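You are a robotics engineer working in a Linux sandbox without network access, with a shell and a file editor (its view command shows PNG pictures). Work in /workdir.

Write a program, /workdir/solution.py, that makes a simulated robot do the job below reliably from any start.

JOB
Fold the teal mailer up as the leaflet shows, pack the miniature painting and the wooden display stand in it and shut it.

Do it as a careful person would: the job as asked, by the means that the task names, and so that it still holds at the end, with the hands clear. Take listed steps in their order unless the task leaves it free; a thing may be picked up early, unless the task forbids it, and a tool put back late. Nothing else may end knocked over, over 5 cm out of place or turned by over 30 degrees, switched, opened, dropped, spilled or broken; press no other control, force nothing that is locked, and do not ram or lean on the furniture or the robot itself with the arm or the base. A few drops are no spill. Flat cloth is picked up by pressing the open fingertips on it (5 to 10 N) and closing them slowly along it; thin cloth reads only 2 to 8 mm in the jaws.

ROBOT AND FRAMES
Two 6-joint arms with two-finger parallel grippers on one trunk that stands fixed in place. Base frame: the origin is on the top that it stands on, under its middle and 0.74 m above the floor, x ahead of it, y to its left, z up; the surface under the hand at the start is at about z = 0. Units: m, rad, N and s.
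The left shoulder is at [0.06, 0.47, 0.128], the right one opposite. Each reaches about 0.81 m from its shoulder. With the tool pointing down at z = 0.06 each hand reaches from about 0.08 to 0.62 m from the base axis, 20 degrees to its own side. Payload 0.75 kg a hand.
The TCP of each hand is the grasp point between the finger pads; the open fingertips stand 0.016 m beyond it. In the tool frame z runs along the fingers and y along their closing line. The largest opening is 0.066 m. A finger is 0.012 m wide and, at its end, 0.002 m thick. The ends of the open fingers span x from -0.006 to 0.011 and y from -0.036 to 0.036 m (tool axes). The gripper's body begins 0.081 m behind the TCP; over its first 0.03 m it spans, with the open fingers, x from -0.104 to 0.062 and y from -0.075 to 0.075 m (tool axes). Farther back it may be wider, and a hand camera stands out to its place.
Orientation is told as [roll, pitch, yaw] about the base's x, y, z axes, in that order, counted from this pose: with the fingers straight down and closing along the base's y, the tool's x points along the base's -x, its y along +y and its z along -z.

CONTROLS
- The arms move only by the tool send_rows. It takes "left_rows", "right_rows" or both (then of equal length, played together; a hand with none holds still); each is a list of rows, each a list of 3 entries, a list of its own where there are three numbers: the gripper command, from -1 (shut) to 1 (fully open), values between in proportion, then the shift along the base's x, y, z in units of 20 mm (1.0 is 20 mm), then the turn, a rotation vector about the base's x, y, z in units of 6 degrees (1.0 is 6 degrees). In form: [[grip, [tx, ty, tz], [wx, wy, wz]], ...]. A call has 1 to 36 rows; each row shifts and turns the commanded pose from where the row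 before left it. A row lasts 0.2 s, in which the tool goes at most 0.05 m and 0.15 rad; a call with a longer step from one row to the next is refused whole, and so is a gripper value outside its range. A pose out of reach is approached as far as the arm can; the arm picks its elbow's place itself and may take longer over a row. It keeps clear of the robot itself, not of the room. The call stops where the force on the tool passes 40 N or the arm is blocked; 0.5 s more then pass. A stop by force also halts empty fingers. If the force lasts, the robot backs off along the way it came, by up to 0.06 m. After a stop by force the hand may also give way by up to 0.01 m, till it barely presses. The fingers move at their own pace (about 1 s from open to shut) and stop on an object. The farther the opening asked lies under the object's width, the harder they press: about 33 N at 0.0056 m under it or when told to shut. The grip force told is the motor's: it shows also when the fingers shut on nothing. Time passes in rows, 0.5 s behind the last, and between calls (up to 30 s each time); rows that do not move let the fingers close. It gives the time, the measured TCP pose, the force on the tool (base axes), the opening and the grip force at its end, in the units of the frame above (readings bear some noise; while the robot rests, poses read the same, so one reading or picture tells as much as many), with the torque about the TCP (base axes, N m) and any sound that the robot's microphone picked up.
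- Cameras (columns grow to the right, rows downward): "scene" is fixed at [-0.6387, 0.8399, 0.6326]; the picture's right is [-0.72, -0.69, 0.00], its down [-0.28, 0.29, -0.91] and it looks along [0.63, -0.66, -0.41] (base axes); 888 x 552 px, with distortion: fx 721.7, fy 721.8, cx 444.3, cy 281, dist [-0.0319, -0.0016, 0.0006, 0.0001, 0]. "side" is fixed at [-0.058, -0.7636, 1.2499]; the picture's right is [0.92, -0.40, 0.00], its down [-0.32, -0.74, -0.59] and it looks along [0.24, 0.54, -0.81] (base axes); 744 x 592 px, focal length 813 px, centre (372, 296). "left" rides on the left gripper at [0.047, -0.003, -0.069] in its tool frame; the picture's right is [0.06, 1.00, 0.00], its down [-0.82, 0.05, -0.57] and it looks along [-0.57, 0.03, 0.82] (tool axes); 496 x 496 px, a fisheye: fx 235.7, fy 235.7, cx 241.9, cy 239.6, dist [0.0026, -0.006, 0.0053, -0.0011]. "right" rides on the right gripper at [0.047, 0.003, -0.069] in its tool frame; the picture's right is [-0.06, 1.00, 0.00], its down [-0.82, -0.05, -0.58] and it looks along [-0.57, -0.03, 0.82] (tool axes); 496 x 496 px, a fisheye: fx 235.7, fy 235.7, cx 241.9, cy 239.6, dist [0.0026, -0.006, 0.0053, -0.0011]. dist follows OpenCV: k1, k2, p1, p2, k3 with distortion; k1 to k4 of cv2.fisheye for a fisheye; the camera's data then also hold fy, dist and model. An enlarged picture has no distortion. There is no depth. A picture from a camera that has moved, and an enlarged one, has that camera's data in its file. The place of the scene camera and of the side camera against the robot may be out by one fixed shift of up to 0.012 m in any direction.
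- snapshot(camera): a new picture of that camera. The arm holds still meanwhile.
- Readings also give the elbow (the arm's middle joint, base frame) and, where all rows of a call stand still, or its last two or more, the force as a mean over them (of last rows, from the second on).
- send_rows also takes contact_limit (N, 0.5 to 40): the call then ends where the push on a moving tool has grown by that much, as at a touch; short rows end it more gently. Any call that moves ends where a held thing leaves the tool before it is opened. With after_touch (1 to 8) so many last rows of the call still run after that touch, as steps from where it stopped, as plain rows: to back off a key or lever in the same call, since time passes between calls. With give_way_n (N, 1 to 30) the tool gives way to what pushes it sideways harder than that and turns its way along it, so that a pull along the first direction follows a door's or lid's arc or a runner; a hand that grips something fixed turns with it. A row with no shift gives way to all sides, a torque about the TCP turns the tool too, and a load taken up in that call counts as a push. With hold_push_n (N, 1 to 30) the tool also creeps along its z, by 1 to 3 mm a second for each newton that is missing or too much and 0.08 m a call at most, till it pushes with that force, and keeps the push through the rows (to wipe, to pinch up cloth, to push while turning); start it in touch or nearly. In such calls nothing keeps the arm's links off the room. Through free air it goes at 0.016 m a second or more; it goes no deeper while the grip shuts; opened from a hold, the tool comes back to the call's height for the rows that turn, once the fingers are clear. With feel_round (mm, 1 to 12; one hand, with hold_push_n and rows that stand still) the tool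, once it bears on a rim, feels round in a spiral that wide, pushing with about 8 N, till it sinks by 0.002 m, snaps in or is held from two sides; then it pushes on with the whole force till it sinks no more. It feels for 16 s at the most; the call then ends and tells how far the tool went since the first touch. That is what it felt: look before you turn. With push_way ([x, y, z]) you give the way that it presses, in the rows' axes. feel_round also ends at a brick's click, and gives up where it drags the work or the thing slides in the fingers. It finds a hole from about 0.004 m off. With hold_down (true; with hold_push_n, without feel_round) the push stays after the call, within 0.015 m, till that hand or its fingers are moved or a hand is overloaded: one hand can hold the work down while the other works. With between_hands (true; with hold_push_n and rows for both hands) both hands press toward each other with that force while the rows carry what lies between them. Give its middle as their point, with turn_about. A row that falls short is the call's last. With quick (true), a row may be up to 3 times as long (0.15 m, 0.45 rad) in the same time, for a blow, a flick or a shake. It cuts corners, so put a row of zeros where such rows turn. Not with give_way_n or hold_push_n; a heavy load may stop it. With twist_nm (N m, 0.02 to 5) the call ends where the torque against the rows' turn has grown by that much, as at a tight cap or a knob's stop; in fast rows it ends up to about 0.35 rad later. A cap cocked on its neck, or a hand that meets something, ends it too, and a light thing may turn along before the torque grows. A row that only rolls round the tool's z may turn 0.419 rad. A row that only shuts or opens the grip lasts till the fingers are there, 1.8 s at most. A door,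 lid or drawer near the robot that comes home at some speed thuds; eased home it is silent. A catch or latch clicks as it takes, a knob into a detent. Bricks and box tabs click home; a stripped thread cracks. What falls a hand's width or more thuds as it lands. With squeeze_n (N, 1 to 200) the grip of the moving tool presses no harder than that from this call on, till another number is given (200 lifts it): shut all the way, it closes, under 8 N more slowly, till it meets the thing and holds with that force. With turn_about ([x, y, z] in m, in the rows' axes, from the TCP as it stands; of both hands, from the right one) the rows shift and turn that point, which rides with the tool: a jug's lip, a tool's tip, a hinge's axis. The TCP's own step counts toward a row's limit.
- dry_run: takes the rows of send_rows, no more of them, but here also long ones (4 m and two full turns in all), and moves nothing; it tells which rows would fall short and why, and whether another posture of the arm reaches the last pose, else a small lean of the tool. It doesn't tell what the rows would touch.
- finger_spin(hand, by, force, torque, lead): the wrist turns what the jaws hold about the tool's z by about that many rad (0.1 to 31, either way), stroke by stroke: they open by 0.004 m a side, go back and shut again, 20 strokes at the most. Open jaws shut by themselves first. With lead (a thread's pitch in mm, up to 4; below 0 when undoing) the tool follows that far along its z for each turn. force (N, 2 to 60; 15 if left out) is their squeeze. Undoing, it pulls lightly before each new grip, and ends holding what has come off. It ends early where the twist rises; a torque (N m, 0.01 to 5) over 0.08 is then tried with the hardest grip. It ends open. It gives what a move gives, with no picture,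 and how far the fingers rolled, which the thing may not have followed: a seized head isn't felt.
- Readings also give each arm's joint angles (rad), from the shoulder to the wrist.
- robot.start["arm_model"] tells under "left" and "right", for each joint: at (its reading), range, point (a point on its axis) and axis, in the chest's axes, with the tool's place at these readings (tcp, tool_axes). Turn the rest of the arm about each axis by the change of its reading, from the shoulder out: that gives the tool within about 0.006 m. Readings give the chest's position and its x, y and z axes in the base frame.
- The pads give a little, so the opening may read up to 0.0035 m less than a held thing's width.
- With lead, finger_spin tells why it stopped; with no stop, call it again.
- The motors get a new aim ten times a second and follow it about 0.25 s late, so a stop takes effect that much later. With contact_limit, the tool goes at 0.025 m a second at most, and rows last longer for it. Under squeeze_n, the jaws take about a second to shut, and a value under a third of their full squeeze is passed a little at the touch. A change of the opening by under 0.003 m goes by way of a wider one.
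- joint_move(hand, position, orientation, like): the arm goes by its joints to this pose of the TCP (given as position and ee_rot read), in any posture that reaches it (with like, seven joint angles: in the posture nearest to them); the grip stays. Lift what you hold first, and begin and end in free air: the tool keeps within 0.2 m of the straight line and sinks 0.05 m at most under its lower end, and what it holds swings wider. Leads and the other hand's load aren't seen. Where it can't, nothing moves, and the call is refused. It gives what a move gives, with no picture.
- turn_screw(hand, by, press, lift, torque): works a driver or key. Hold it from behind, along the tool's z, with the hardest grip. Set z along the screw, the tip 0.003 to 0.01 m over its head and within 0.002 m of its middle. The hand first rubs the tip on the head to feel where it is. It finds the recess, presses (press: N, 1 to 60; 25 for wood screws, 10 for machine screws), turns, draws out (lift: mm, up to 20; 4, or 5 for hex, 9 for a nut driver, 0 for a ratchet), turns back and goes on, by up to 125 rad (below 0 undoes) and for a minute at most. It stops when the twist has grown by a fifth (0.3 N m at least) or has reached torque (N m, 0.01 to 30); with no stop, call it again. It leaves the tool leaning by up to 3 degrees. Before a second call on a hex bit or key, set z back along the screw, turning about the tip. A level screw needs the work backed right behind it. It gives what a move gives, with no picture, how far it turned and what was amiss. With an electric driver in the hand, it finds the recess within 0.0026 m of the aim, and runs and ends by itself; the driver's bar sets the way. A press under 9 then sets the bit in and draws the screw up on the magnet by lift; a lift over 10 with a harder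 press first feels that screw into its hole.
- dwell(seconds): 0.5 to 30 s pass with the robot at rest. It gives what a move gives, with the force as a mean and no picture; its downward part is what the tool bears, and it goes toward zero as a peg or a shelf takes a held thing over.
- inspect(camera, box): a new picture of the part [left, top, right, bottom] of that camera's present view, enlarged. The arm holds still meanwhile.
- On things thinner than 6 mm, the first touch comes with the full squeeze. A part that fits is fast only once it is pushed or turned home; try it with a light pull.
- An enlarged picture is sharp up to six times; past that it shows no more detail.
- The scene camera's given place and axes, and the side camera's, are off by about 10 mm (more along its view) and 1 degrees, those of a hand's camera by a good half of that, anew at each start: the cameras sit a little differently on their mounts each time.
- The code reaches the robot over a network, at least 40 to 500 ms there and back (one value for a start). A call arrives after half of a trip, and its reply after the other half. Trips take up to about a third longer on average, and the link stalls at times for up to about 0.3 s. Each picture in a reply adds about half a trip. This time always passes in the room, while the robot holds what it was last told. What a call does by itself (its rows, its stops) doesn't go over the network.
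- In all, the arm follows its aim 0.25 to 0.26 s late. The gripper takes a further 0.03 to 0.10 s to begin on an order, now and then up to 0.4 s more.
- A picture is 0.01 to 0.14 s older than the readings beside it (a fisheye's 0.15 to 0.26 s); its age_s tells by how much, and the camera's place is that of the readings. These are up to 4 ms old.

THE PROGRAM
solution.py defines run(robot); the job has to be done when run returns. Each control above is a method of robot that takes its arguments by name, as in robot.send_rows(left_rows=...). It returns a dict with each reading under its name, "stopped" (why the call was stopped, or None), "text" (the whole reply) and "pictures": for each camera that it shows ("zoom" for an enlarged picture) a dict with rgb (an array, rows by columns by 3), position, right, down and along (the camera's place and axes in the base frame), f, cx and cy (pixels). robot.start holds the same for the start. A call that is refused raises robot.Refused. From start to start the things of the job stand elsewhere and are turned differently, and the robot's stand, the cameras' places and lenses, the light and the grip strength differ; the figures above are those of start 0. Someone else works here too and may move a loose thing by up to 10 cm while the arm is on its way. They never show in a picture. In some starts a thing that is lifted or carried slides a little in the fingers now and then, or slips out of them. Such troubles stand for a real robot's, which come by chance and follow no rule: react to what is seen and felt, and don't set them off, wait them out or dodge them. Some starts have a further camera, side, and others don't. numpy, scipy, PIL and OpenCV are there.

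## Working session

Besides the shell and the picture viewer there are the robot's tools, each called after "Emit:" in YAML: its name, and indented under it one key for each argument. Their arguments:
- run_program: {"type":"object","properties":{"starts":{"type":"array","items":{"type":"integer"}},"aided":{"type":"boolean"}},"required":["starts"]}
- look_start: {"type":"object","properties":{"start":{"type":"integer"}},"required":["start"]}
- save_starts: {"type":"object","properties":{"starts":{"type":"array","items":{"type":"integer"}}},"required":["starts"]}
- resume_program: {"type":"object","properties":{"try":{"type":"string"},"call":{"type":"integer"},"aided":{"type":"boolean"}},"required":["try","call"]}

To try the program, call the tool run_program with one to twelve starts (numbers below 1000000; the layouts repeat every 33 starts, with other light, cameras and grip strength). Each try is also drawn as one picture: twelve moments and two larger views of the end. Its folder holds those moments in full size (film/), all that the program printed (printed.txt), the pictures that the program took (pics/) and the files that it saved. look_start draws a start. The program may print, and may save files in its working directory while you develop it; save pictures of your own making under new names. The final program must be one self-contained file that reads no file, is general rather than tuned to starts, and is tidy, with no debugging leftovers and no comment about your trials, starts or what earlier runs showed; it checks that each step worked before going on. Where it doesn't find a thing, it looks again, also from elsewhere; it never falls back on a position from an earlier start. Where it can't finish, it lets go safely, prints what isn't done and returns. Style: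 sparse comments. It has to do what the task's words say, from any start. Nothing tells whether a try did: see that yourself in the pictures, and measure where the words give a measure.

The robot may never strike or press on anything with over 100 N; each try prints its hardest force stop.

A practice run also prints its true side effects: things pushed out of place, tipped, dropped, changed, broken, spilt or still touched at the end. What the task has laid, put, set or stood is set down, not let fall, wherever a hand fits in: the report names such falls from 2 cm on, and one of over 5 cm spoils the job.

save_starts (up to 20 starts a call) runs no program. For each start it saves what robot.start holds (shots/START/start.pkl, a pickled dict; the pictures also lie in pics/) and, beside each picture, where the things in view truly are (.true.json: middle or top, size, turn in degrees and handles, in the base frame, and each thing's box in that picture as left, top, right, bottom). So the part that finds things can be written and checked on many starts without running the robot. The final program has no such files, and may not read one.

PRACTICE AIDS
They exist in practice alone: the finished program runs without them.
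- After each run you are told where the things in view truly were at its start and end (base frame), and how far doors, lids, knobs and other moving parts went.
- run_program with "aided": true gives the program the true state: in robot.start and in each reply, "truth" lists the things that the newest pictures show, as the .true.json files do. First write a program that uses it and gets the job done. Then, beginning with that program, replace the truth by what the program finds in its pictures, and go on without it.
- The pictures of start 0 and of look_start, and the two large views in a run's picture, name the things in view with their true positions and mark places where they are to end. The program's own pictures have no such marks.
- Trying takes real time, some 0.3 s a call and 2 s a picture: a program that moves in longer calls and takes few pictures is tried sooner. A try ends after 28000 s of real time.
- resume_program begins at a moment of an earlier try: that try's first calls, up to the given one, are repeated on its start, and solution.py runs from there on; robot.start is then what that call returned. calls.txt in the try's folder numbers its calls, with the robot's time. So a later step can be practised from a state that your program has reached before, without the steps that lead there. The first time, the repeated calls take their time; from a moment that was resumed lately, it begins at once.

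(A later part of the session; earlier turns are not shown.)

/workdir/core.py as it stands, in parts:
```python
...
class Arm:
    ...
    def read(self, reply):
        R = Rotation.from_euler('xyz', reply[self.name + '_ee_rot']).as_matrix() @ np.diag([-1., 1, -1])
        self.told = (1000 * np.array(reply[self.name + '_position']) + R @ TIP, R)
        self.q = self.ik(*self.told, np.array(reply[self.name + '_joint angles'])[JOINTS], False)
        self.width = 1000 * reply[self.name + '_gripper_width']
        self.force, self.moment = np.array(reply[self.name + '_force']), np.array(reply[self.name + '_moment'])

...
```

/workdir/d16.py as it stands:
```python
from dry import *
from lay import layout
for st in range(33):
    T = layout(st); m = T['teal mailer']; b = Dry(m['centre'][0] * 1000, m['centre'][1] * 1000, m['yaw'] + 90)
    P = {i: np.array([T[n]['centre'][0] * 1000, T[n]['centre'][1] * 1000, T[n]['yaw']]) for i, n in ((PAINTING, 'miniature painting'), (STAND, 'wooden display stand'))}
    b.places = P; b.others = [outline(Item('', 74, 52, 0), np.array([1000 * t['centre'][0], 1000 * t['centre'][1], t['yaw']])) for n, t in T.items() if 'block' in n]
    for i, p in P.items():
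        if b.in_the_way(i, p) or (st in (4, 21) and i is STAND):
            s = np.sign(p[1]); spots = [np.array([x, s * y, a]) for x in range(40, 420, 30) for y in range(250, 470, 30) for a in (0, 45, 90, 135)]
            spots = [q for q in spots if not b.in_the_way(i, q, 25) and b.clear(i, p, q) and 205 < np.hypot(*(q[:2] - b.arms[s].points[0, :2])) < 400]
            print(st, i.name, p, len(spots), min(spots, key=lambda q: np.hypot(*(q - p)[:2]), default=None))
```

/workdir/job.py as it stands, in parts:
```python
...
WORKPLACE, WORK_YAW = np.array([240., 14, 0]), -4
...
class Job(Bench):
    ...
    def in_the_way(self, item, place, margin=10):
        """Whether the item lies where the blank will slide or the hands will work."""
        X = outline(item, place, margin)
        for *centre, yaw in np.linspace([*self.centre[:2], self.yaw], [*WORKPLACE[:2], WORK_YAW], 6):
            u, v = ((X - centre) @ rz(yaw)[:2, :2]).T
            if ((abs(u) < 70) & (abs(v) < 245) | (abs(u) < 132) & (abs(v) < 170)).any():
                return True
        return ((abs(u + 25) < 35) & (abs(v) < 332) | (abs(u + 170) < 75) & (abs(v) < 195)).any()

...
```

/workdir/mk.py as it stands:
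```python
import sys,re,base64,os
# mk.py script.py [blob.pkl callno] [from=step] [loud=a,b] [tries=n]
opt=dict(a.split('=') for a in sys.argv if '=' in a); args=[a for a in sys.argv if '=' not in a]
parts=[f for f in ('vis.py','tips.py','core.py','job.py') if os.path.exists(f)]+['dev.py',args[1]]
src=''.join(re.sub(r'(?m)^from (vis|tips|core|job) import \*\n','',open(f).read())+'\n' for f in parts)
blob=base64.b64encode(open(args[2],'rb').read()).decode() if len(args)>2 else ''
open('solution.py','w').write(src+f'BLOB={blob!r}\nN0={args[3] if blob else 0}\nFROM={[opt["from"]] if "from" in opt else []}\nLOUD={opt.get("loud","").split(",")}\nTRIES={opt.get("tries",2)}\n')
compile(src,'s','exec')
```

```bash
cd /workdir && python3 - <<'EOF'
s = open('job.py').read()
s = s.replace('''[*WORKPLACE[:2], WORK_YAW], 6):''', '''[*WORKPLACE[:2], WORK_YAW], 6)[1:]:''')
s = s.replace("(abs(u) < 70) & (abs(v) < 245) | (abs(u) < 132) & (abs(v) < 170)", "(abs(u) < 62) & (abs(v) < 243) | (abs(u) < 125) & (abs(v) < 168)")
s = s.replace("((abs(u + 25) < 35) & (abs(v) < 332) | (abs(u + 170) < 75) & (abs(v) < 195))", "((abs(u + 25) < 25) & (abs(v) < 298) | (abs(u + 170) < 70) & (abs(v - 25) < 160))")
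open('job.py', 'w').write(s)
EOF
python3 d16.py | tr '\n' ';'; python3 mk.py t30.py loud=press
```

```text
1 display stand [ 106. -195.   46.] 114 [ 100. -250.    0.];4 display stand [ 212. -468.  -96.] 58 [ 280. -460.    0.];5 painting [271. 330.  15.] 84 [280. 370. 135.];6 display stand [ 133. -251.  138.] 114 [ 100. -250.    0.];12 display stand [ 236. -267. -158.] 112 [ 250. -340.    0.];13 display stand [ 236. -323.  137.] 67 [ 220. -340.    0.];15 painting [ 310.  310. -173.] 95 [310. 340. 135.];16 display stand [ 193. -289.  165.] 119 [ 220. -340.    0.];18 display stand [ 215. -269.  -29.] 114 [ 220. -340.    0.];20 painting [236. 222. -22.] 105 [340. 310.   0.];21 display stand [  51. -308.    8.] 114 [  40. -250.    0.];24 painting [ 328.  316. -105.] 93 [340. 310. 135.];27 painting [294. 324. 155.] 104 [310. 340. 135.];29 painting [282. 329. -61.] 105 [310. 340. 135.];31 painting [307. 279.  56.] 100 [340. 310. 135.];
```

Emit:
run_program:
  starts: [4,12,19,20,21,31]
  aided: true

```text
start 4: the program ran to its end; ended at 85 s after 98 calls; force stops 0; side effects: none; picture: runs/076_start4/film.png
truly, at the start (base frame, m): teal mailer middle [0.15, -0.006, 0.002], turned -76.0 degrees; miniature painting middle [0.349, 0.304, 0.008], turned -65.0 degrees; teal mailer inside top [0.154, -0.005, 0.003], turned -76.0 degrees; wooden display stand middle [0.212, -0.468, 0.008], turned -96.0 degrees; teal mailer lid middle [0.339, 0.041, 0.002], turned to -0.0 degrees (shut 90.0, open 0.0); teal mailer tuck flap middle [0.429, 0.064, 0.002], turned to -0.0 degrees (shut 90.0, open 0.0); teal mailer left lid wing middle [0.311, 0.159, 0.002], turned to 0.0 degrees (shut 90.0, open 0.0); teal mailer right back ear middle [0.277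, -0.113, 0.002], turned to 0.0 degrees (shut 90.0, open 0.0); teal mailer back wall middle [0.245, 0.018, 0.002], turned to -0.0 degrees (shut 90.0, open 0.0); teal mailer right inner wall middle [0.201, -0.209, 0.002], turned to 0.0 degrees (shut 90.0, open 0.0); teal mailer right wall top middle [0.193, -0.176, 0.002], turned to 0.0 degrees (shut 90.0, open 0.0); blue colour block middle [0.488, 0.12, 0.008], turned -177.0 degrees; teal mailer right outer wall middle [0.184, -0.142, 0.002], turned to 0.0 degrees (shut 90.0, open 0.0); teal mailer right lid wing middle [0.37, -0.075, 0.002], turned to 0.0 degrees (shut 90.0, open 0.0); teal mailer left back ear middle [0.211, 0.148, 0.002], turned to 0.0 degrees (shut 90.0, open 0.0); orange colour block middle [0.288, -0.34, 0.008], turned -7.0 degrees
truly, at the end (base frame, m): teal mailer middle [0.15, -0.006, 0.002], turned -76.0 degrees; miniature painting middle [0.349, 0.304, 0.008], turned -65.0 degrees; teal mailer inside top [0.154, -0.005, 0.003], turned -76.0 degrees; wooden display stand middle [0.212, -0.468, 0.008], turned -96.0 degrees; orange colour block middle [0.288, -0.34, 0.008], turned -7.0 degrees; teal mailer right inner wall middle [0.201, -0.209, 0.002], turned to 0.0 degrees (shut 90.0, open 0.0); teal mailer right wall top middle [0.193, -0.176, 0.002], turned to 0.0 degrees (shut 90.0, open 0.0); teal mailer right outer wall middle [0.184, -0.142, 0.002], turned to 0.0 degrees (shut 90.0, open 0.0); teal mailer right front ear middle [0.089, -0.16, 0.002], turned to -0.0 degrees (shut 90.0, open 0.0); teal mailer left lid wing middle [0.311, 0.159, 0.002], turned to 0.0 degrees (shut 90.0, open 0.0); leaflet middle [0.477, -0.41, 0.133], turned -94.0 degrees; teal mailer right back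 ear middle [0.277, -0.113, 0.002], turned to 0.0 degrees (shut 90.0, open 0.0); teal mailer left back ear middle [0.211, 0.148, 0.002], turned to 0.0 degrees (shut 90.0, open 0.0); blue colour block middle [0.488, 0.12, 0.008], turned -177.0 degrees; teal mailer tuck flap middle [0.429, 0.064, 0.002], turned to -0.0 degrees (shut 90.0, open 0.0); teal mailer left inner wall middle [0.099, 0.197, 0.002], turned to 0.0 degrees (shut 90.0, open 0.0)
truly, parts that move: teal mailer lid turns from 90 (shut) to 0 (open) degrees: -0 at the start, -0 to -0 on the way, -0 at the end; teal mailer tuck flap turns from 90 (shut) to 0 (open) degrees: -0 at the start, -0 to -0 on the way, -0 at the end; teal mailer left lid wing turns from 90 (shut) to 0 (open) degrees: 0 at the start, 0 to 0 on the way, 0 at the end; teal mailer right back ear turns from 90 (shut) to 0 (open) degrees: 0 at the start, 0 to 0 on the way, 0 at the end; teal mailer back wall turns from 90 (shut) to 0 (open) degrees: -0 at the start, -0 to -0 on the way, -0 at the end; teal mailer right inner wall turns from 90 (shut) to 0 (open) degrees: 0 at the start, 0 to 0 on the way, 0 at the end; teal mailer right wall top turns from 90 (shut) to 0 (open) degrees: 0 at the start, 0 to 0 on the way, 0 at the end; teal mailer right outer wall turns from 90 (shut) to 0 (open) degrees: 0 at the start, 0 to 0 on the way, 0 at the end

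start 12: the program ran to its end; ended at 866 s after 462 calls; force stops 0; side effects: none; picture: runs/076_start12/film.png
truly, at the start (base frame, m): teal mailer middle [0.163, 0.093, 0.002], turned -91.0 degrees; miniature painting middle [0.314, 0.383, 0.008], turned 176.0 degrees; teal mailer inside top [0.167, 0.093, 0.003], turned -91.0 degrees; wooden display stand middle [0.236, -0.267, 0.008], turned -158.0 degrees; teal mailer right lid wing middle [0.357, -0.031, 0.002], turned to 0.0 degrees (shut 90.0, open 0.0); teal mailer right back ear middle [0.257, -0.044, 0.002], turned to 0.0 degrees (shut 90.0, open 0.0); teal mailer lid middle [0.358, 0.089, 0.002], turned to -0.0 degrees (shut 90.0, open 0.0); teal mailer back wall middle [0.262, 0.091, 0.002], turned to -0.0 degrees (shut 90.0, open 0.0); teal mailer tuck flap middle [0.451, 0.087, 0.002], turned to -0.0 degrees (shut 90.0, open 0.0); teal mailer right outer wall middle [0.161, -0.047, 0.002], turned to 0.0 degrees (shut 90.0, open 0.0); orange colour block middle [0.338, -0.24, 0.008], turned -7.0 degrees; teal mailer right wall top middle [0.16, -0.082, 0.002], turned to 0.0 degrees (shut 90.0, open 0.0); teal mailer right inner wall middle [0.159, -0.116, 0.002], turned to 0.0 degrees (shut 90.0, open 0.0); teal mailer left lid wing middle [0.362, 0.21, 0.002], turned to 0.0 degrees (shut 90.0, open 0.0); blue colour block middle [0.538, 0.22, 0.008], turned -177.0 degrees; teal mailer left back ear middle [0.263, 0.226, 0.002], turned to 0.0 degrees (shut 90.0, open 0.0)
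truly, at the end (base frame, m): teal mailer middle [0.231, 0.013, 0.002], turned -100.0 degrees; miniature painting middle [0.24, 0.05, 0.011], turned -9.0 degrees; teal mailer inside top [0.234, 0.013, 0.003], turned -100.0 degrees; wooden display stand middle [0.221, -0.019, 0.011], turned -10.0 degrees; teal mailer left wall top middle [0.249, 0.117, 0.065], turned to 80.6 degrees (shut 90.0, open 0.0); teal mailer right wall top middle [0.212, -0.09, 0.065], turned to 82.4 degrees (shut 90.0, open 0.0); teal mailer left front ear middle [0.212, 0.124, 0.033], turned to 89.6 degrees (shut 90.0, open 0.0); teal mailer left lid wing middle [0.248, 0.109, 0.039], turned to 89.3 degrees (shut 90.0, open 0.0); teal mailer left outer wall middle [0.25, 0.12, 0.033], turned to 89.6 degrees (shut 90.0, open 0.0); teal mailer left inner wall middle [0.249, 0.113, 0.035], turned to 98.7 degrees (shut 90.0, open 0.0); teal mailer right outer wall middle [0.211, -0.093, 0.033], turned to 89.6 degrees (shut 90.0, open 0.0); teal mailer right front ear middle [0.174, -0.083, 0.033], turned to 89.6 degrees (shut 90.0, open 0.0); teal mailer right lid wing middle [0.213, -0.082, 0.039], turned to 89.9 degrees (shut 90.0, open 0.0); teal mailer right inner wall middle [0.212, -0.086, 0.034], turned to 96.9 degrees (shut 90.0, open 0.0); teal mailer left back ear middle [0.285, 0.11, 0.031], turned to 89.6 degrees (shut 90.0, open 0.0); teal mailer right back ear middle [0.247, -0.097, 0.031], turned to 89.6 degrees (shut 90.0, open 0.0)
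truly, parts that move: teal mailer right lid wing turns from 90 (shut) to 0 (open) degrees: 0 at the start, 0 to 155.2 on the way, 89.9 at the end; teal mailer right back ear turns from 90 (shut) to 0 (open) degrees: 0 at the start, -0.3 to 139.4 on the way, 89.6 at the end; teal mailer lid turns from 90 (shut) to 0 (open) degrees: -0 at the start, -2.8 to 90.9 on the way, 90.8 at the end; teal mailer back wall turns from 90 (shut) to 0 (open) degrees: -0 at the start, -0.1 to 132.9 on the way, 91.2 at the end; teal mailer tuck flap turns from 90 (shut) to 0 (open) degrees: -0 at the start, -0 to 121.1 on the way, 88.7 at the end; teal mailer right outer wall turns from 90 (shut) to 0 (open) degrees: 0 at the start, 0 to 90.4 on the way, 89.6 at the end; teal mailer right wall top turns from 90 (shut) to 0 (open) degrees: 0 at the start, 0 to 98 on the way, 82.4 at the end; teal mailer right inner wall turns from 90 (shut) to 0 (open) degrees: 0 at the start, 0 to 109.3 on the way, 96.9 at the end

start 19: the program ran to its end; ended at 387 s after 206 calls; force stops 2, the hardest at 43 N; side effects: none; picture: runs/076_start19/film.png
truly, at the start (base frame, m): teal mailer middle [0.14, 0.033, 0.002], turned -83.0 degrees; miniature painting middle [0.317, 0.462, 0.008], turned -65.0 degrees; teal mailer inside top [0.144, 0.034, 0.003], turned -83.0 degrees; wooden display stand middle [0.065, -0.286, 0.008], turned -4.0 degrees; teal mailer back wall middle [0.238, 0.045, 0.002], turned to -0.0 degrees (shut 90.0, open 0.0); teal mailer lid middle [0.333, 0.057, 0.002], turned to -0.0 degrees (shut 90.0, open 0.0); teal mailer right lid wing middle [0.35, -0.062, 0.002], turned to 0.0 degrees (shut 90.0, open 0.0); teal mailer right back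 ear middle [0.253, -0.089, 0.002], turned to 0.0 degrees (shut 90.0, open 0.0); teal mailer tuck flap middle [0.425, 0.069, 0.002], turned to -0.0 degrees (shut 90.0, open 0.0); teal mailer right outer wall middle [0.158, -0.106, 0.002], turned to 0.0 degrees (shut 90.0, open 0.0); teal mailer left lid wing middle [0.32, 0.177, 0.002], turned to 0.0 degrees (shut 90.0, open 0.0); teal mailer right wall top middle [0.162, -0.14, 0.002], turned to 0.0 degrees (shut 90.0, open 0.0); teal mailer left back ear middle [0.22, 0.179, 0.002], turned to 0.0 degrees (shut 90.0, open 0.0); teal mailer right inner wall middle [0.166, -0.174, 0.002], turned to 0.0 degrees (shut 90.0, open 0.0); orange colour block middle [0.288, -0.24, 0.008], turned -7.0 degrees; teal mailer left outer wall middle [0.123, 0.172, 0.002], turned to 0.0 degrees (shut 90.0, open 0.0)
truly, at the end (base frame, m): teal mailer middle [0.287, -0.011, 0.002], turned -124.0 degrees; miniature painting middle [0.317, 0.462, 0.008], turned -65.0 degrees; teal mailer inside top [0.29, -0.014, 0.003], turned -124.0 degrees; wooden display stand middle [0.065, -0.286, 0.008], turned -4.0 degrees; teal mailer right lid wing middle [0.319, -0.178, 0.119], turned to 1.2 degrees (shut 90.0, open 0.0); teal mailer right inner wall middle [0.171, -0.186, 0.002], turned to -0.0 degrees (shut 90.0, open 0.0); teal mailer tuck flap middle [0.412, -0.095, 0.205], turned to 0.3 degrees (shut 90.0, open 0.0); teal mailer right back ear middle [0.28, -0.169, 0.028], turned to 0.1 degrees (shut 90.0, open 0.0); teal mailer right wall top middle [0.19, -0.157, 0.002], turned to 0.0 degrees (shut 90.0, open 0.0); teal mailer right front ear middle [0.147, -0.072, 0.033], turned to -39.1 degrees (shut 90.0, open 0.0); orange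 colour block middle [0.298, -0.244, 0.008], turned -29.0 degrees; teal mailer right outer wall middle [0.209, -0.128, 0.002], turned to 0.5 degrees (shut 90.0, open 0.0); teal mailer left front ear middle [0.31, 0.135, 0.032], turned to 4.4 degrees (shut 90.0, open 0.0); teal mailer lid middle [0.386, -0.077, 0.118], turned to 9.1 degrees (shut 90.0, open 0.0); teal mailer front wall middle [0.234, 0.024, 0.033], turned to 94.4 degrees (shut 90.0, open 0.0); teal mailer back wall middle [0.355, -0.057, 0.029], turned to 61.0 degrees (shut 90.0, open 0.0)
truly, parts that move: teal mailer back wall turns from 90 (shut) to 0 (open) degrees: -0 at the start, -0.1 to 124.1 on the way, 61 at the end; teal mailer lid turns from 90 (shut) to 0 (open) degrees: -0 at the start, -0.1 to 23.4 on the way, 9.1 at the end; teal mailer right lid wing turns from 90 (shut) to 0 (open) degrees: 0 at the start, 0 to 11.9 on the way, 1.2 at the end; teal mailer right back ear turns from 90 (shut) to 0 (open) degrees: 0 at the start, 0 to 0.1 on the way, 0.1 at the end; teal mailer tuck flap turns from 90 (shut) to 0 (open) degrees: -0 at the start, -0 to 0.3 on the way, 0.3 at the end; teal mailer right outer wall turns from 90 (shut) to 0 (open) degrees: 0 at the start, 0 to 1.5 on the way, 0.5 at the end; teal mailer left lid wing turns from 90 (shut) to 0 (open) degrees: 0 at the start, 0 to 54.9 on the way, 27.5 at the end; teal mailer right wall top turns from 90 (shut) to 0 (open) degrees: 0 at the start, 0 to 0 on the way, 0 at the end

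start 20: the program ran to its end; ended at 883 s after 464 calls; force stops 0; side effects: none; picture: runs/076_start20/film.png
truly, at the start (base frame, m): teal mailer middle [0.17, -0.038, 0.002], turned -74.0 degrees; miniature painting middle [0.236, 0.222, 0.008], turned -22.0 degrees; teal mailer inside top [0.174, -0.037, 0.003], turned -74.0 degrees; wooden display stand middle [0.076, -0.289, 0.008], turned -6.0 degrees; teal mailer lid middle [0.357, 0.017, 0.002], turned to -0.0 degrees (shut 90.0, open 0.0); teal mailer tuck flap middle [0.446, 0.043, 0.002], turned to -0.0 degrees (shut 90.0, open 0.0); teal mailer left lid wing middle [0.324, 0.133, 0.002], turned to 0.0 degrees (shut 90.0, open 0.0); teal mailer back wall middle [0.264, -0.01, 0.002], turned to -0.0 degrees (shut 90.0, open 0.0); teal mailer right lid wing middle [0.392, -0.099, 0.002], turned to 0.0 degrees (shut 90.0, open 0.0); teal mailer left back ear middle [0.225, 0.119, 0.002], turned to 0.0 degrees (shut 90.0, open 0.0); teal mailer right back ear middle [0.301, -0.14, 0.002], turned to 0.0 degrees (shut 90.0, open 0.0); blue colour block middle [0.538, 0.12, 0.008], turned -177.0 degrees; teal mailer right wall top middle [0.219, -0.206, 0.002], turned to 0.0 degrees (shut 90.0, open 0.0); teal mailer right inner wall middle [0.228, -0.239, 0.002], turned to 0.0 degrees (shut 90.0, open 0.0); teal mailer right outer wall middle [0.209, -0.172, 0.002], turned to 0.0 degrees (shut 90.0, open 0.0); teal mailer left outer wall middle [0.131, 0.096, 0.002], turned to 0.0 degrees (shut 90.0, open 0.0)
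truly, at the end (base frame, m): teal mailer middle [0.154, 0.002, 0.002], turned -100.0 degrees; miniature painting middle [0.165, 0.04, 0.011], turned 171.0 degrees; teal mailer inside top [0.158, 0.001, 0.003], turned -100.0 degrees; wooden display stand middle [0.151, -0.036, 0.011], turned 171.0 degrees; teal mailer right lid wing middle [0.135, -0.094, 0.085], turned to 88.9 degrees (shut 90.0, open 0.0); teal mailer left lid wing middle [0.168, 0.099, 0.085], turned to 88.1 degrees (shut 90.0, open 0.0); teal mailer right wall top middle [0.136, -0.102, 0.065], turned to 84.5 degrees (shut 90.0, open 0.0); teal mailer left wall top middle [0.171, 0.106, 0.065], turned to 83.9 degrees (shut 90.0, open 0.0); teal mailer right back ear middle [0.172, -0.108, 0.031], turned to 89.6 degrees (shut 90.0, open 0.0); teal mailer right outer wall middle [0.136, -0.105, 0.033], turned to 89.6 degrees (shut 90.0, open 0.0); teal mailer right inner wall middle [0.137, -0.098, 0.034], turned to 94.8 degrees (shut 90.0, open 0.0); teal mailer left outer wall middle [0.172, 0.109, 0.033], turned to 89.6 degrees (shut 90.0, open 0.0); teal mailer left front ear middle [0.134, 0.112, 0.033], turned to 89.6 degrees (shut 90.0, open 0.0); teal mailer tuck flap middle [0.089, 0.013, 0.133], turned to 54.5 degrees (shut 90.0, open 0.0); teal mailer left inner wall middle [0.171, 0.102, 0.034], turned to 95.4 degrees (shut 90.0, open 0.0); teal mailer right front ear middle [0.099, -0.095, 0.033], turned to 89.6 degrees (shut 90.0, open 0.0)
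truly, parts that move: teal mailer lid turns from 90 (shut) to 0 (open) degrees: -0 at the start, -1.5 to 85.9 on the way, 57.5 at the end; teal mailer tuck flap turns from 90 (shut) to 0 (open) degrees: -0 at the start, -0 to 118.9 on the way, 54.5 at the end; teal mailer left lid wing turns from 90 (shut) to 0 (open) degrees: 0 at the start, 0 to 156.4 on the way, 88.1 at the end; teal mailer back wall turns from 90 (shut) to 0 (open) degrees: -0 at the start, -0.1 to 128 on the way, 91.2 at the end; teal mailer right lid wing turns from 90 (shut) to 0 (open) degrees: 0 at the start, 0 to 156.4 on the way, 88.9 at the end; teal mailer left back ear turns from 90 (shut) to 0 (open) degrees: 0 at the start, 0 to 137.9 on the way, 89.6 at the end; teal mailer right back ear turns from 90 (shut) to 0 (open) degrees: 0 at the start, 0 to 142.1 on the way, 89.6 at the end; teal mailer right wall top turns from 90 (shut) to 0 (open) degrees: 0 at the start, -0.1 to 99.4 on the way, 84.5 at the end

start 21: the program ran to its end; ended at 976 s after 487 calls; force stops 0; side effects: none; picture: runs/076_start21/film.png
truly, at the start (base frame, m): teal mailer middle [0.165, 0.068, 0.002], turned -67.0 degrees; miniature painting middle [0.392, 0.443, 0.008], turned -167.0 degrees; teal mailer inside top [0.169, 0.07, 0.003], turned -67.0 degrees; wooden display stand middle [0.051, -0.308, 0.008], turned 8.0 degrees; teal mailer right back ear middle [0.307, -0.018, 0.002], turned to 0.0 degrees (shut 90.0, open 0.0); teal mailer right lid wing middle [0.393, 0.034, 0.002], turned to 0.0 degrees (shut 90.0, open 0.0); teal mailer right wall top middle [0.234, -0.093, 0.002], turned to 0.0 degrees (shut 90.0, open 0.0); teal mailer right inner wall middle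 [0.247, -0.124, 0.002], turned to 0.0 degrees (shut 90.0, open 0.0); teal mailer right outer wall middle [0.22, -0.061, 0.002], turned to 0.0 degrees (shut 90.0, open 0.0); teal mailer left lid wing middle [0.298, 0.256, 0.002], turned to 0.0 degrees (shut 90.0, open 0.0); orange colour block middle [0.338, -0.24, 0.008], turned -7.0 degrees; teal mailer back wall middle [0.255, 0.107, 0.002], turned to -0.0 degrees (shut 90.0, open 0.0); teal mailer lid middle [0.344, 0.144, 0.002], turned to -0.0 degrees (shut 90.0, open 0.0); teal mailer tuck flap middle [0.429, 0.181, 0.002], turned to -0.0 degrees (shut 90.0, open 0.0); teal mailer left back ear middle [0.201, 0.23, 0.002], turned to 0.0 degrees (shut 90.0, open 0.0); teal mailer right front ear middle [0.129, -0.094, 0.002], turned to -0.0 degrees (shut 90.0, open 0.0)
truly, at the end (base frame, m): teal mailer middle [0.14, -0.024, 0.002], turned -81.0 degrees; miniature painting middle [0.143, 0.016, 0.011], turned 10.0 degrees; teal mailer inside top [0.144, -0.024, 0.003], turned -81.0 degrees; wooden display stand middle [0.143, -0.065, 0.011], turned 9.0 degrees; teal mailer right lid wing middle [0.157, -0.12, 0.096], turned to 88.6 degrees (shut 90.0, open 0.0); teal mailer right wall top middle [0.157, -0.128, 0.065], turned to 83.7 degrees (shut 90.0, open 0.0); teal mailer left lid wing middle [0.126, 0.072, 0.096], turned to 88.7 degrees (shut 90.0, open 0.0); teal mailer tuck flap middle [0.09, -0.032, 0.144], turned to 73.0 degrees (shut 90.0, open 0.0); teal mailer right outer wall middle [0.157, -0.131, 0.033], turned to 89.6 degrees (shut 90.0, open 0.0); teal mailer right inner wall middle [0.156, -0.124, 0.034], turned to 95.6 degrees (shut 90.0, open 0.0); teal mailer right front ear middle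 [0.119, -0.134, 0.033], turned to 89.6 degrees (shut 90.0, open 0.0); teal mailer left wall top middle [0.123, 0.08, 0.065], turned to 82.3 degrees (shut 90.0, open 0.0); teal mailer lid middle [0.16, -0.021, 0.111], turned to 43.1 degrees (shut 90.0, open 0.0); teal mailer right back ear middle [0.192, -0.122, 0.031], turned to 89.6 degrees (shut 90.0, open 0.0); teal mailer left back ear middle [0.159, 0.085, 0.031], turned to 89.6 degrees (shut 90.0, open 0.0); teal mailer left outer wall middle [0.123, 0.083, 0.033], turned to 89.6 degrees (shut 90.0, open 0.0)
truly, parts that move: teal mailer right back ear turns from 90 (shut) to 0 (open) degrees: 0 at the start, 0 to 140.1 on the way, 89.6 at the end; teal mailer right lid wing turns from 90 (shut) to 0 (open) degrees: 0 at the start, 0 to 156.2 on the way, 88.6 at the end; teal mailer right wall top turns from 90 (shut) to 0 (open) degrees: 0 at the start, 0 to 99.4 on the way, 83.7 at the end; teal mailer right inner wall turns from 90 (shut) to 0 (open) degrees: 0 at the start, 0 to 109.1 on the way, 95.6 at the end; teal mailer right outer wall turns from 90 (shut) to 0 (open) degrees: 0 at the start, 0 to 90.4 on the way, 89.6 at the end; teal mailer left lid wing turns from 90 (shut) to 0 (open) degrees: 0 at the start, 0 to 155.7 on the way, 88.7 at the end; teal mailer back wall turns from 90 (shut) to 0 (open) degrees: -0 at the start, -0.1 to 127.7 on the way, 91.2 at the end; teal mailer lid turns from 90 (shut) to 0 (open) degrees: -0 at the start, -1.8 to 77.4 on the way, 43.1 at the end

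start 31: the program ran to its end; ended at 1098 s after 490 calls; force stops 0; side effects: none; picture: runs/076_start31/film.png
truly, at the start (base frame, m): teal mailer middle [0.217, 0.02, 0.002], turned -73.0 degrees; miniature painting middle [0.307, 0.279, 0.008], turned 56.0 degrees; teal mailer inside top [0.221, 0.021, 0.003], turned -73.0 degrees; wooden display stand middle [0.085, -0.268, 0.008], turned 16.0 degrees; teal mailer left lid wing middle [0.37, 0.192, 0.002], turned to 0.0 degrees (shut 90.0, open 0.0); teal mailer left back ear middle [0.271, 0.177, 0.002], turned to 0.0 degrees (shut 90.0, open 0.0); teal mailer lid middle [0.403, 0.076, 0.002], turned to -0.0 degrees (shut 90.0, open 0.0); teal mailer right outer wall middle [0.257, -0.114, 0.002], turned to 0.0 degrees (shut 90.0, open 0.0); teal mailer back wall middle [0.311, 0.048, 0.002], turned to -0.0 degrees (shut 90.0, open 0.0); teal mailer tuck flap middle [0.492, 0.102, 0.002], turned to -0.0 degrees (shut 90.0, open 0.0); blue colour block middle [0.538, 0.22, 0.008], turned -177.0 degrees; teal mailer right wall top middle [0.267, -0.148, 0.002], turned to 0.0 degrees (shut 90.0, open 0.0); teal mailer right back ear middle [0.348, -0.082, 0.002], turned to 0.0 degrees (shut 90.0, open 0.0); teal mailer right inner wall middle [0.276, -0.18, 0.002], turned to 0.0 degrees (shut 90.0, open 0.0); teal mailer left outer wall middle [0.177, 0.154, 0.002], turned to 0.0 degrees (shut 90.0, open 0.0); teal mailer left wall top middle [0.167, 0.188, 0.002], turned to 0.0 degrees (shut 90.0, open 0.0)
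truly, at the end (base frame, m): teal mailer middle [0.157, -0.012, 0.002], turned -82.0 degrees; miniature painting middle [0.161, 0.025, 0.011], turned -172.0 degrees; teal mailer inside top [0.161, -0.012, 0.003], turned -82.0 degrees; wooden display stand middle [0.173, -0.049, 0.011], turned 8.0 degrees; teal mailer right wall top middle [0.172, -0.116, 0.065], turned to 84.7 degrees (shut 90.0, open 0.0); teal mailer left wall top middle [0.142, 0.092, 0.065], turned to 84.8 degrees (shut 90.0, open 0.0); teal mailer right outer wall middle [0.172, -0.12, 0.033], turned to 89.6 degrees (shut 90.0, open 0.0); teal mailer right lid wing middle [0.17, -0.109, 0.039], turned to 89.1 degrees (shut 90.0, open 0.0); teal mailer right front ear middle [0.135, -0.122, 0.033], turned to 89.6 degrees (shut 90.0, open 0.0); teal mailer right inner wall middle [0.171, -0.113, 0.034], turned to 94.6 degrees (shut 90.0, open 0.0); teal mailer left outer wall middle [0.142, 0.095, 0.033], turned to 89.6 degrees (shut 90.0, open 0.0); teal mailer left back ear middle [0.178, 0.097, 0.031], turned to 89.6 degrees (shut 90.0, open 0.0); teal mailer left lid wing middle [0.143, 0.084, 0.039], turned to 89.1 degrees (shut 90.0, open 0.0); teal mailer left inner wall middle [0.143, 0.088, 0.034], turned to 94.5 degrees (shut 90.0, open 0.0); teal mailer left front ear middle [0.105, 0.087, 0.033], turned to 89.6 degrees (shut 90.0, open 0.0); orange colour block middle [0.339, -0.246, 0.008], turned 9.0 degrees
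truly, parts that move: teal mailer left lid wing turns from 90 (shut) to 0 (open) degrees: 0 at the start, 0 to 156.5 on the way, 89.1 at the end; teal mailer left back ear turns from 90 (shut) to 0 (open) degrees: 0 at the start, 0 to 141.3 on the way, 89.6 at the end; teal mailer lid turns from 90 (shut) to 0 (open) degrees: -0 at the start, -2.4 to 90.8 on the way, 90.8 at the end; teal mailer right outer wall turns from 90 (shut) to 0 (open) degrees: 0 at the start, 0 to 90.4 on the way, 89.6 at the end; teal mailer back wall turns from 90 (shut) to 0 (open) degrees: -0 at the start, -0.1 to 129.4 on the way, 91.2 at the end; teal mailer tuck flap turns from 90 (shut) to 0 (open) degrees: -0 at the start, -0 to 125.7 on the way, 88.8 at the end; teal mailer right wall top turns from 90 (shut) to 0 (open) degrees: 0 at the start, 0 to 99 on the way, 84.7 at the end; teal mailer right back ear turns from 90 (shut) to 0 (open) degrees: 0 at the start, -0.1 to 141.7 on the way, 89.6 at the end
```

```bash
cd /workdir; for d in runs/076*; do echo $d; grep -v "^SAVED" $d/log.txt | cut -c1-170 | tail -8; grep "^SAVED" $d/log.txt | tail -1; done
```

```text
runs/076_start12
display stand [ -0.2 -37.9] -0.7212365932752025
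446 L[-46 16 140] e[-2 -1 1] F[-2 3 -1] w0.2  
447 L[-43 5 102] e[1 0 -1] F[0 -1 2] w0.2  
448 L[-44 3 64] e[0 3 -4] F[1 1 8] w0.2 Lid=91 T=89 M=231,13,2,-10,t0 
449 L[-44 3 63] e[0 3 -4] F[0 3 14] w0.2  
451 L[-43 1 78] e[1 1 -2] F[0 0 -4] w0.2  
452 L[-43 24 143] e[1 0 -2] F[0 0 -2] w0.2  
453 L[-97 227 290] e[4 -1 0] F[1 -1 2] w65.9  
SAVED end call 462 F=87 B=91 Lid=91 T=89 lfe=90 lbe=90 lo=90 lt=81 li=99 lw=89 rfe=90 rbe=90 ro=90 rt=82 ri=97 rw=90 M=231,13,2,-10,t0
runs/076_start19
         ~~~~^^^^^^^^^^^^
  File "solution.py", line 1166, in main
    for s in (1, -1): step('ears%d' % s, lambda: b.fold_ears(s), lambda A: min(A['frontear', s], A['backear', s]) > 73)
                      ~~~~^^^^^^^^^^^^^^^^^^^^^^^^^^^^^^^^^^^^^^^^^^^^^^^^^^^^^^^^^^^^^^^^^^^^^^^^^^^^^^^^^^^^^^^^^^^^^
  File "solution.py", line 1149, in step
    raise Stuck(name)
<run_path>.Stuck: ears1

SAVED ears1 call 206 F=94 B=61 Lid=9 lfe=4 lbe=79 lt=1 li=1 lw=28 rfe=-39 rw=1 M=287,-11,2,-34,t0
runs/076_start20
         ~~~~^^^^^^^^^^^^
  File "solution.py", line 1174, in main
    step('shut', b.shut_lid, lambda A: A['lid'] > 68)
    ~~~~^^^^^^^^^^^^^^^^^^^^^^^^^^^^^^^^^^^^^^^^^^^^^
  File "solution.py", line 1149, in step
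    raise Stuck(name)
<run_path>.Stuck: shut

SAVED shut call 464 F=88 B=91 Lid=58 T=54 lfe=90 lbe=90 lo=90 lt=84 li=95 lw=88 rfe=90 rbe=90 ro=90 rt=84 ri=95 rw=89 M=154,2,2,-10,t0
runs/076_start21
         ~~~~^^^^^^^^^^^^
  File "solution.py", line 1174, in main
    step('shut', b.shut_lid, lambda A: A['lid'] > 68)
    ~~~~^^^^^^^^^^^^^^^^^^^^^^^^^^^^^^^^^^^^^^^^^^^^^
  File "solution.py", line 1149, in step
    raise Stuck(name)
<run_path>.Stuck: shut

SAVED shut call 487 F=87 B=91 Lid=43 T=73 lfe=90 lbe=90 lo=90 lt=82 li=97 lw=89 rfe=90 rbe=90 ro=90 rt=84 ri=96 rw=89 M=140,-24,2,9,t0
runs/076_start31
469 L[51 261 294] e[3 -4 4] F[1 0 2] w65.5 R[-15 -243 292] e[5 -2 2] F[0 1 3] w65.8  
474 L[-48 21 133] e[-4 4 0] F[0 4 -2] w0.3  
475 L[-45 5 98] e[-1 1 1] F[0 1 0] w0.3  
476 L[-43 -1 63] e[1 -1 -5] F[-1 -1 7] w0.3 Lid=91 T=89 M=157,-14,2,8,t0 
477 L[-43 -2 63] e[1 -2 -4] F[-1 1 14] w0.3  
479 L[-41 -2 77] e[3 -2 -3] F[-1 -1 -3] w0.3 M=157,-12,2,8,t0 
480 L[-41 20 144] e[3 -4 -2] F[-1 -1 -3] w0.3  
481 L[47 264 288] e[4 -4 -2] F[0 -1 3] w65.9  
SAVED end call 490 F=88 B=91 Lid=91 T=89 lfe=90 lbe=90 lo=90 lt=85 li=94 lw=89 rfe=90 rbe=90 ro=90 rt=85 ri=95 rw=89 M=157,-12,2,8,t0
runs/076_start4
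    ~~~~^^^^^^^^^^^^^^^^^^^^^^^^^^^^^^^^^^^^^^^^^^^^^^^^^^^^^^^^^^^^^^^^^^^^^^^^^^^^^^^^^^^^^^^^^^^^^^^^^^^^^^^^^^^^^^^^^^^^^^^^^^^^^^^^^^^^^^^^^^^^^^^^^^^^^^^^^^^^
  File "solution.py", line 584, in go
    if not self.move(ways, **how):
           ~~~~~~~~~^^^^^^^^^^^^^
  File "solution.py", line 468, in move
    n = max(map(len, plans.values()))
ValueError: max() iterable argument is empty

SAVED aside call 36 M=150,-6,2,14,t0
```

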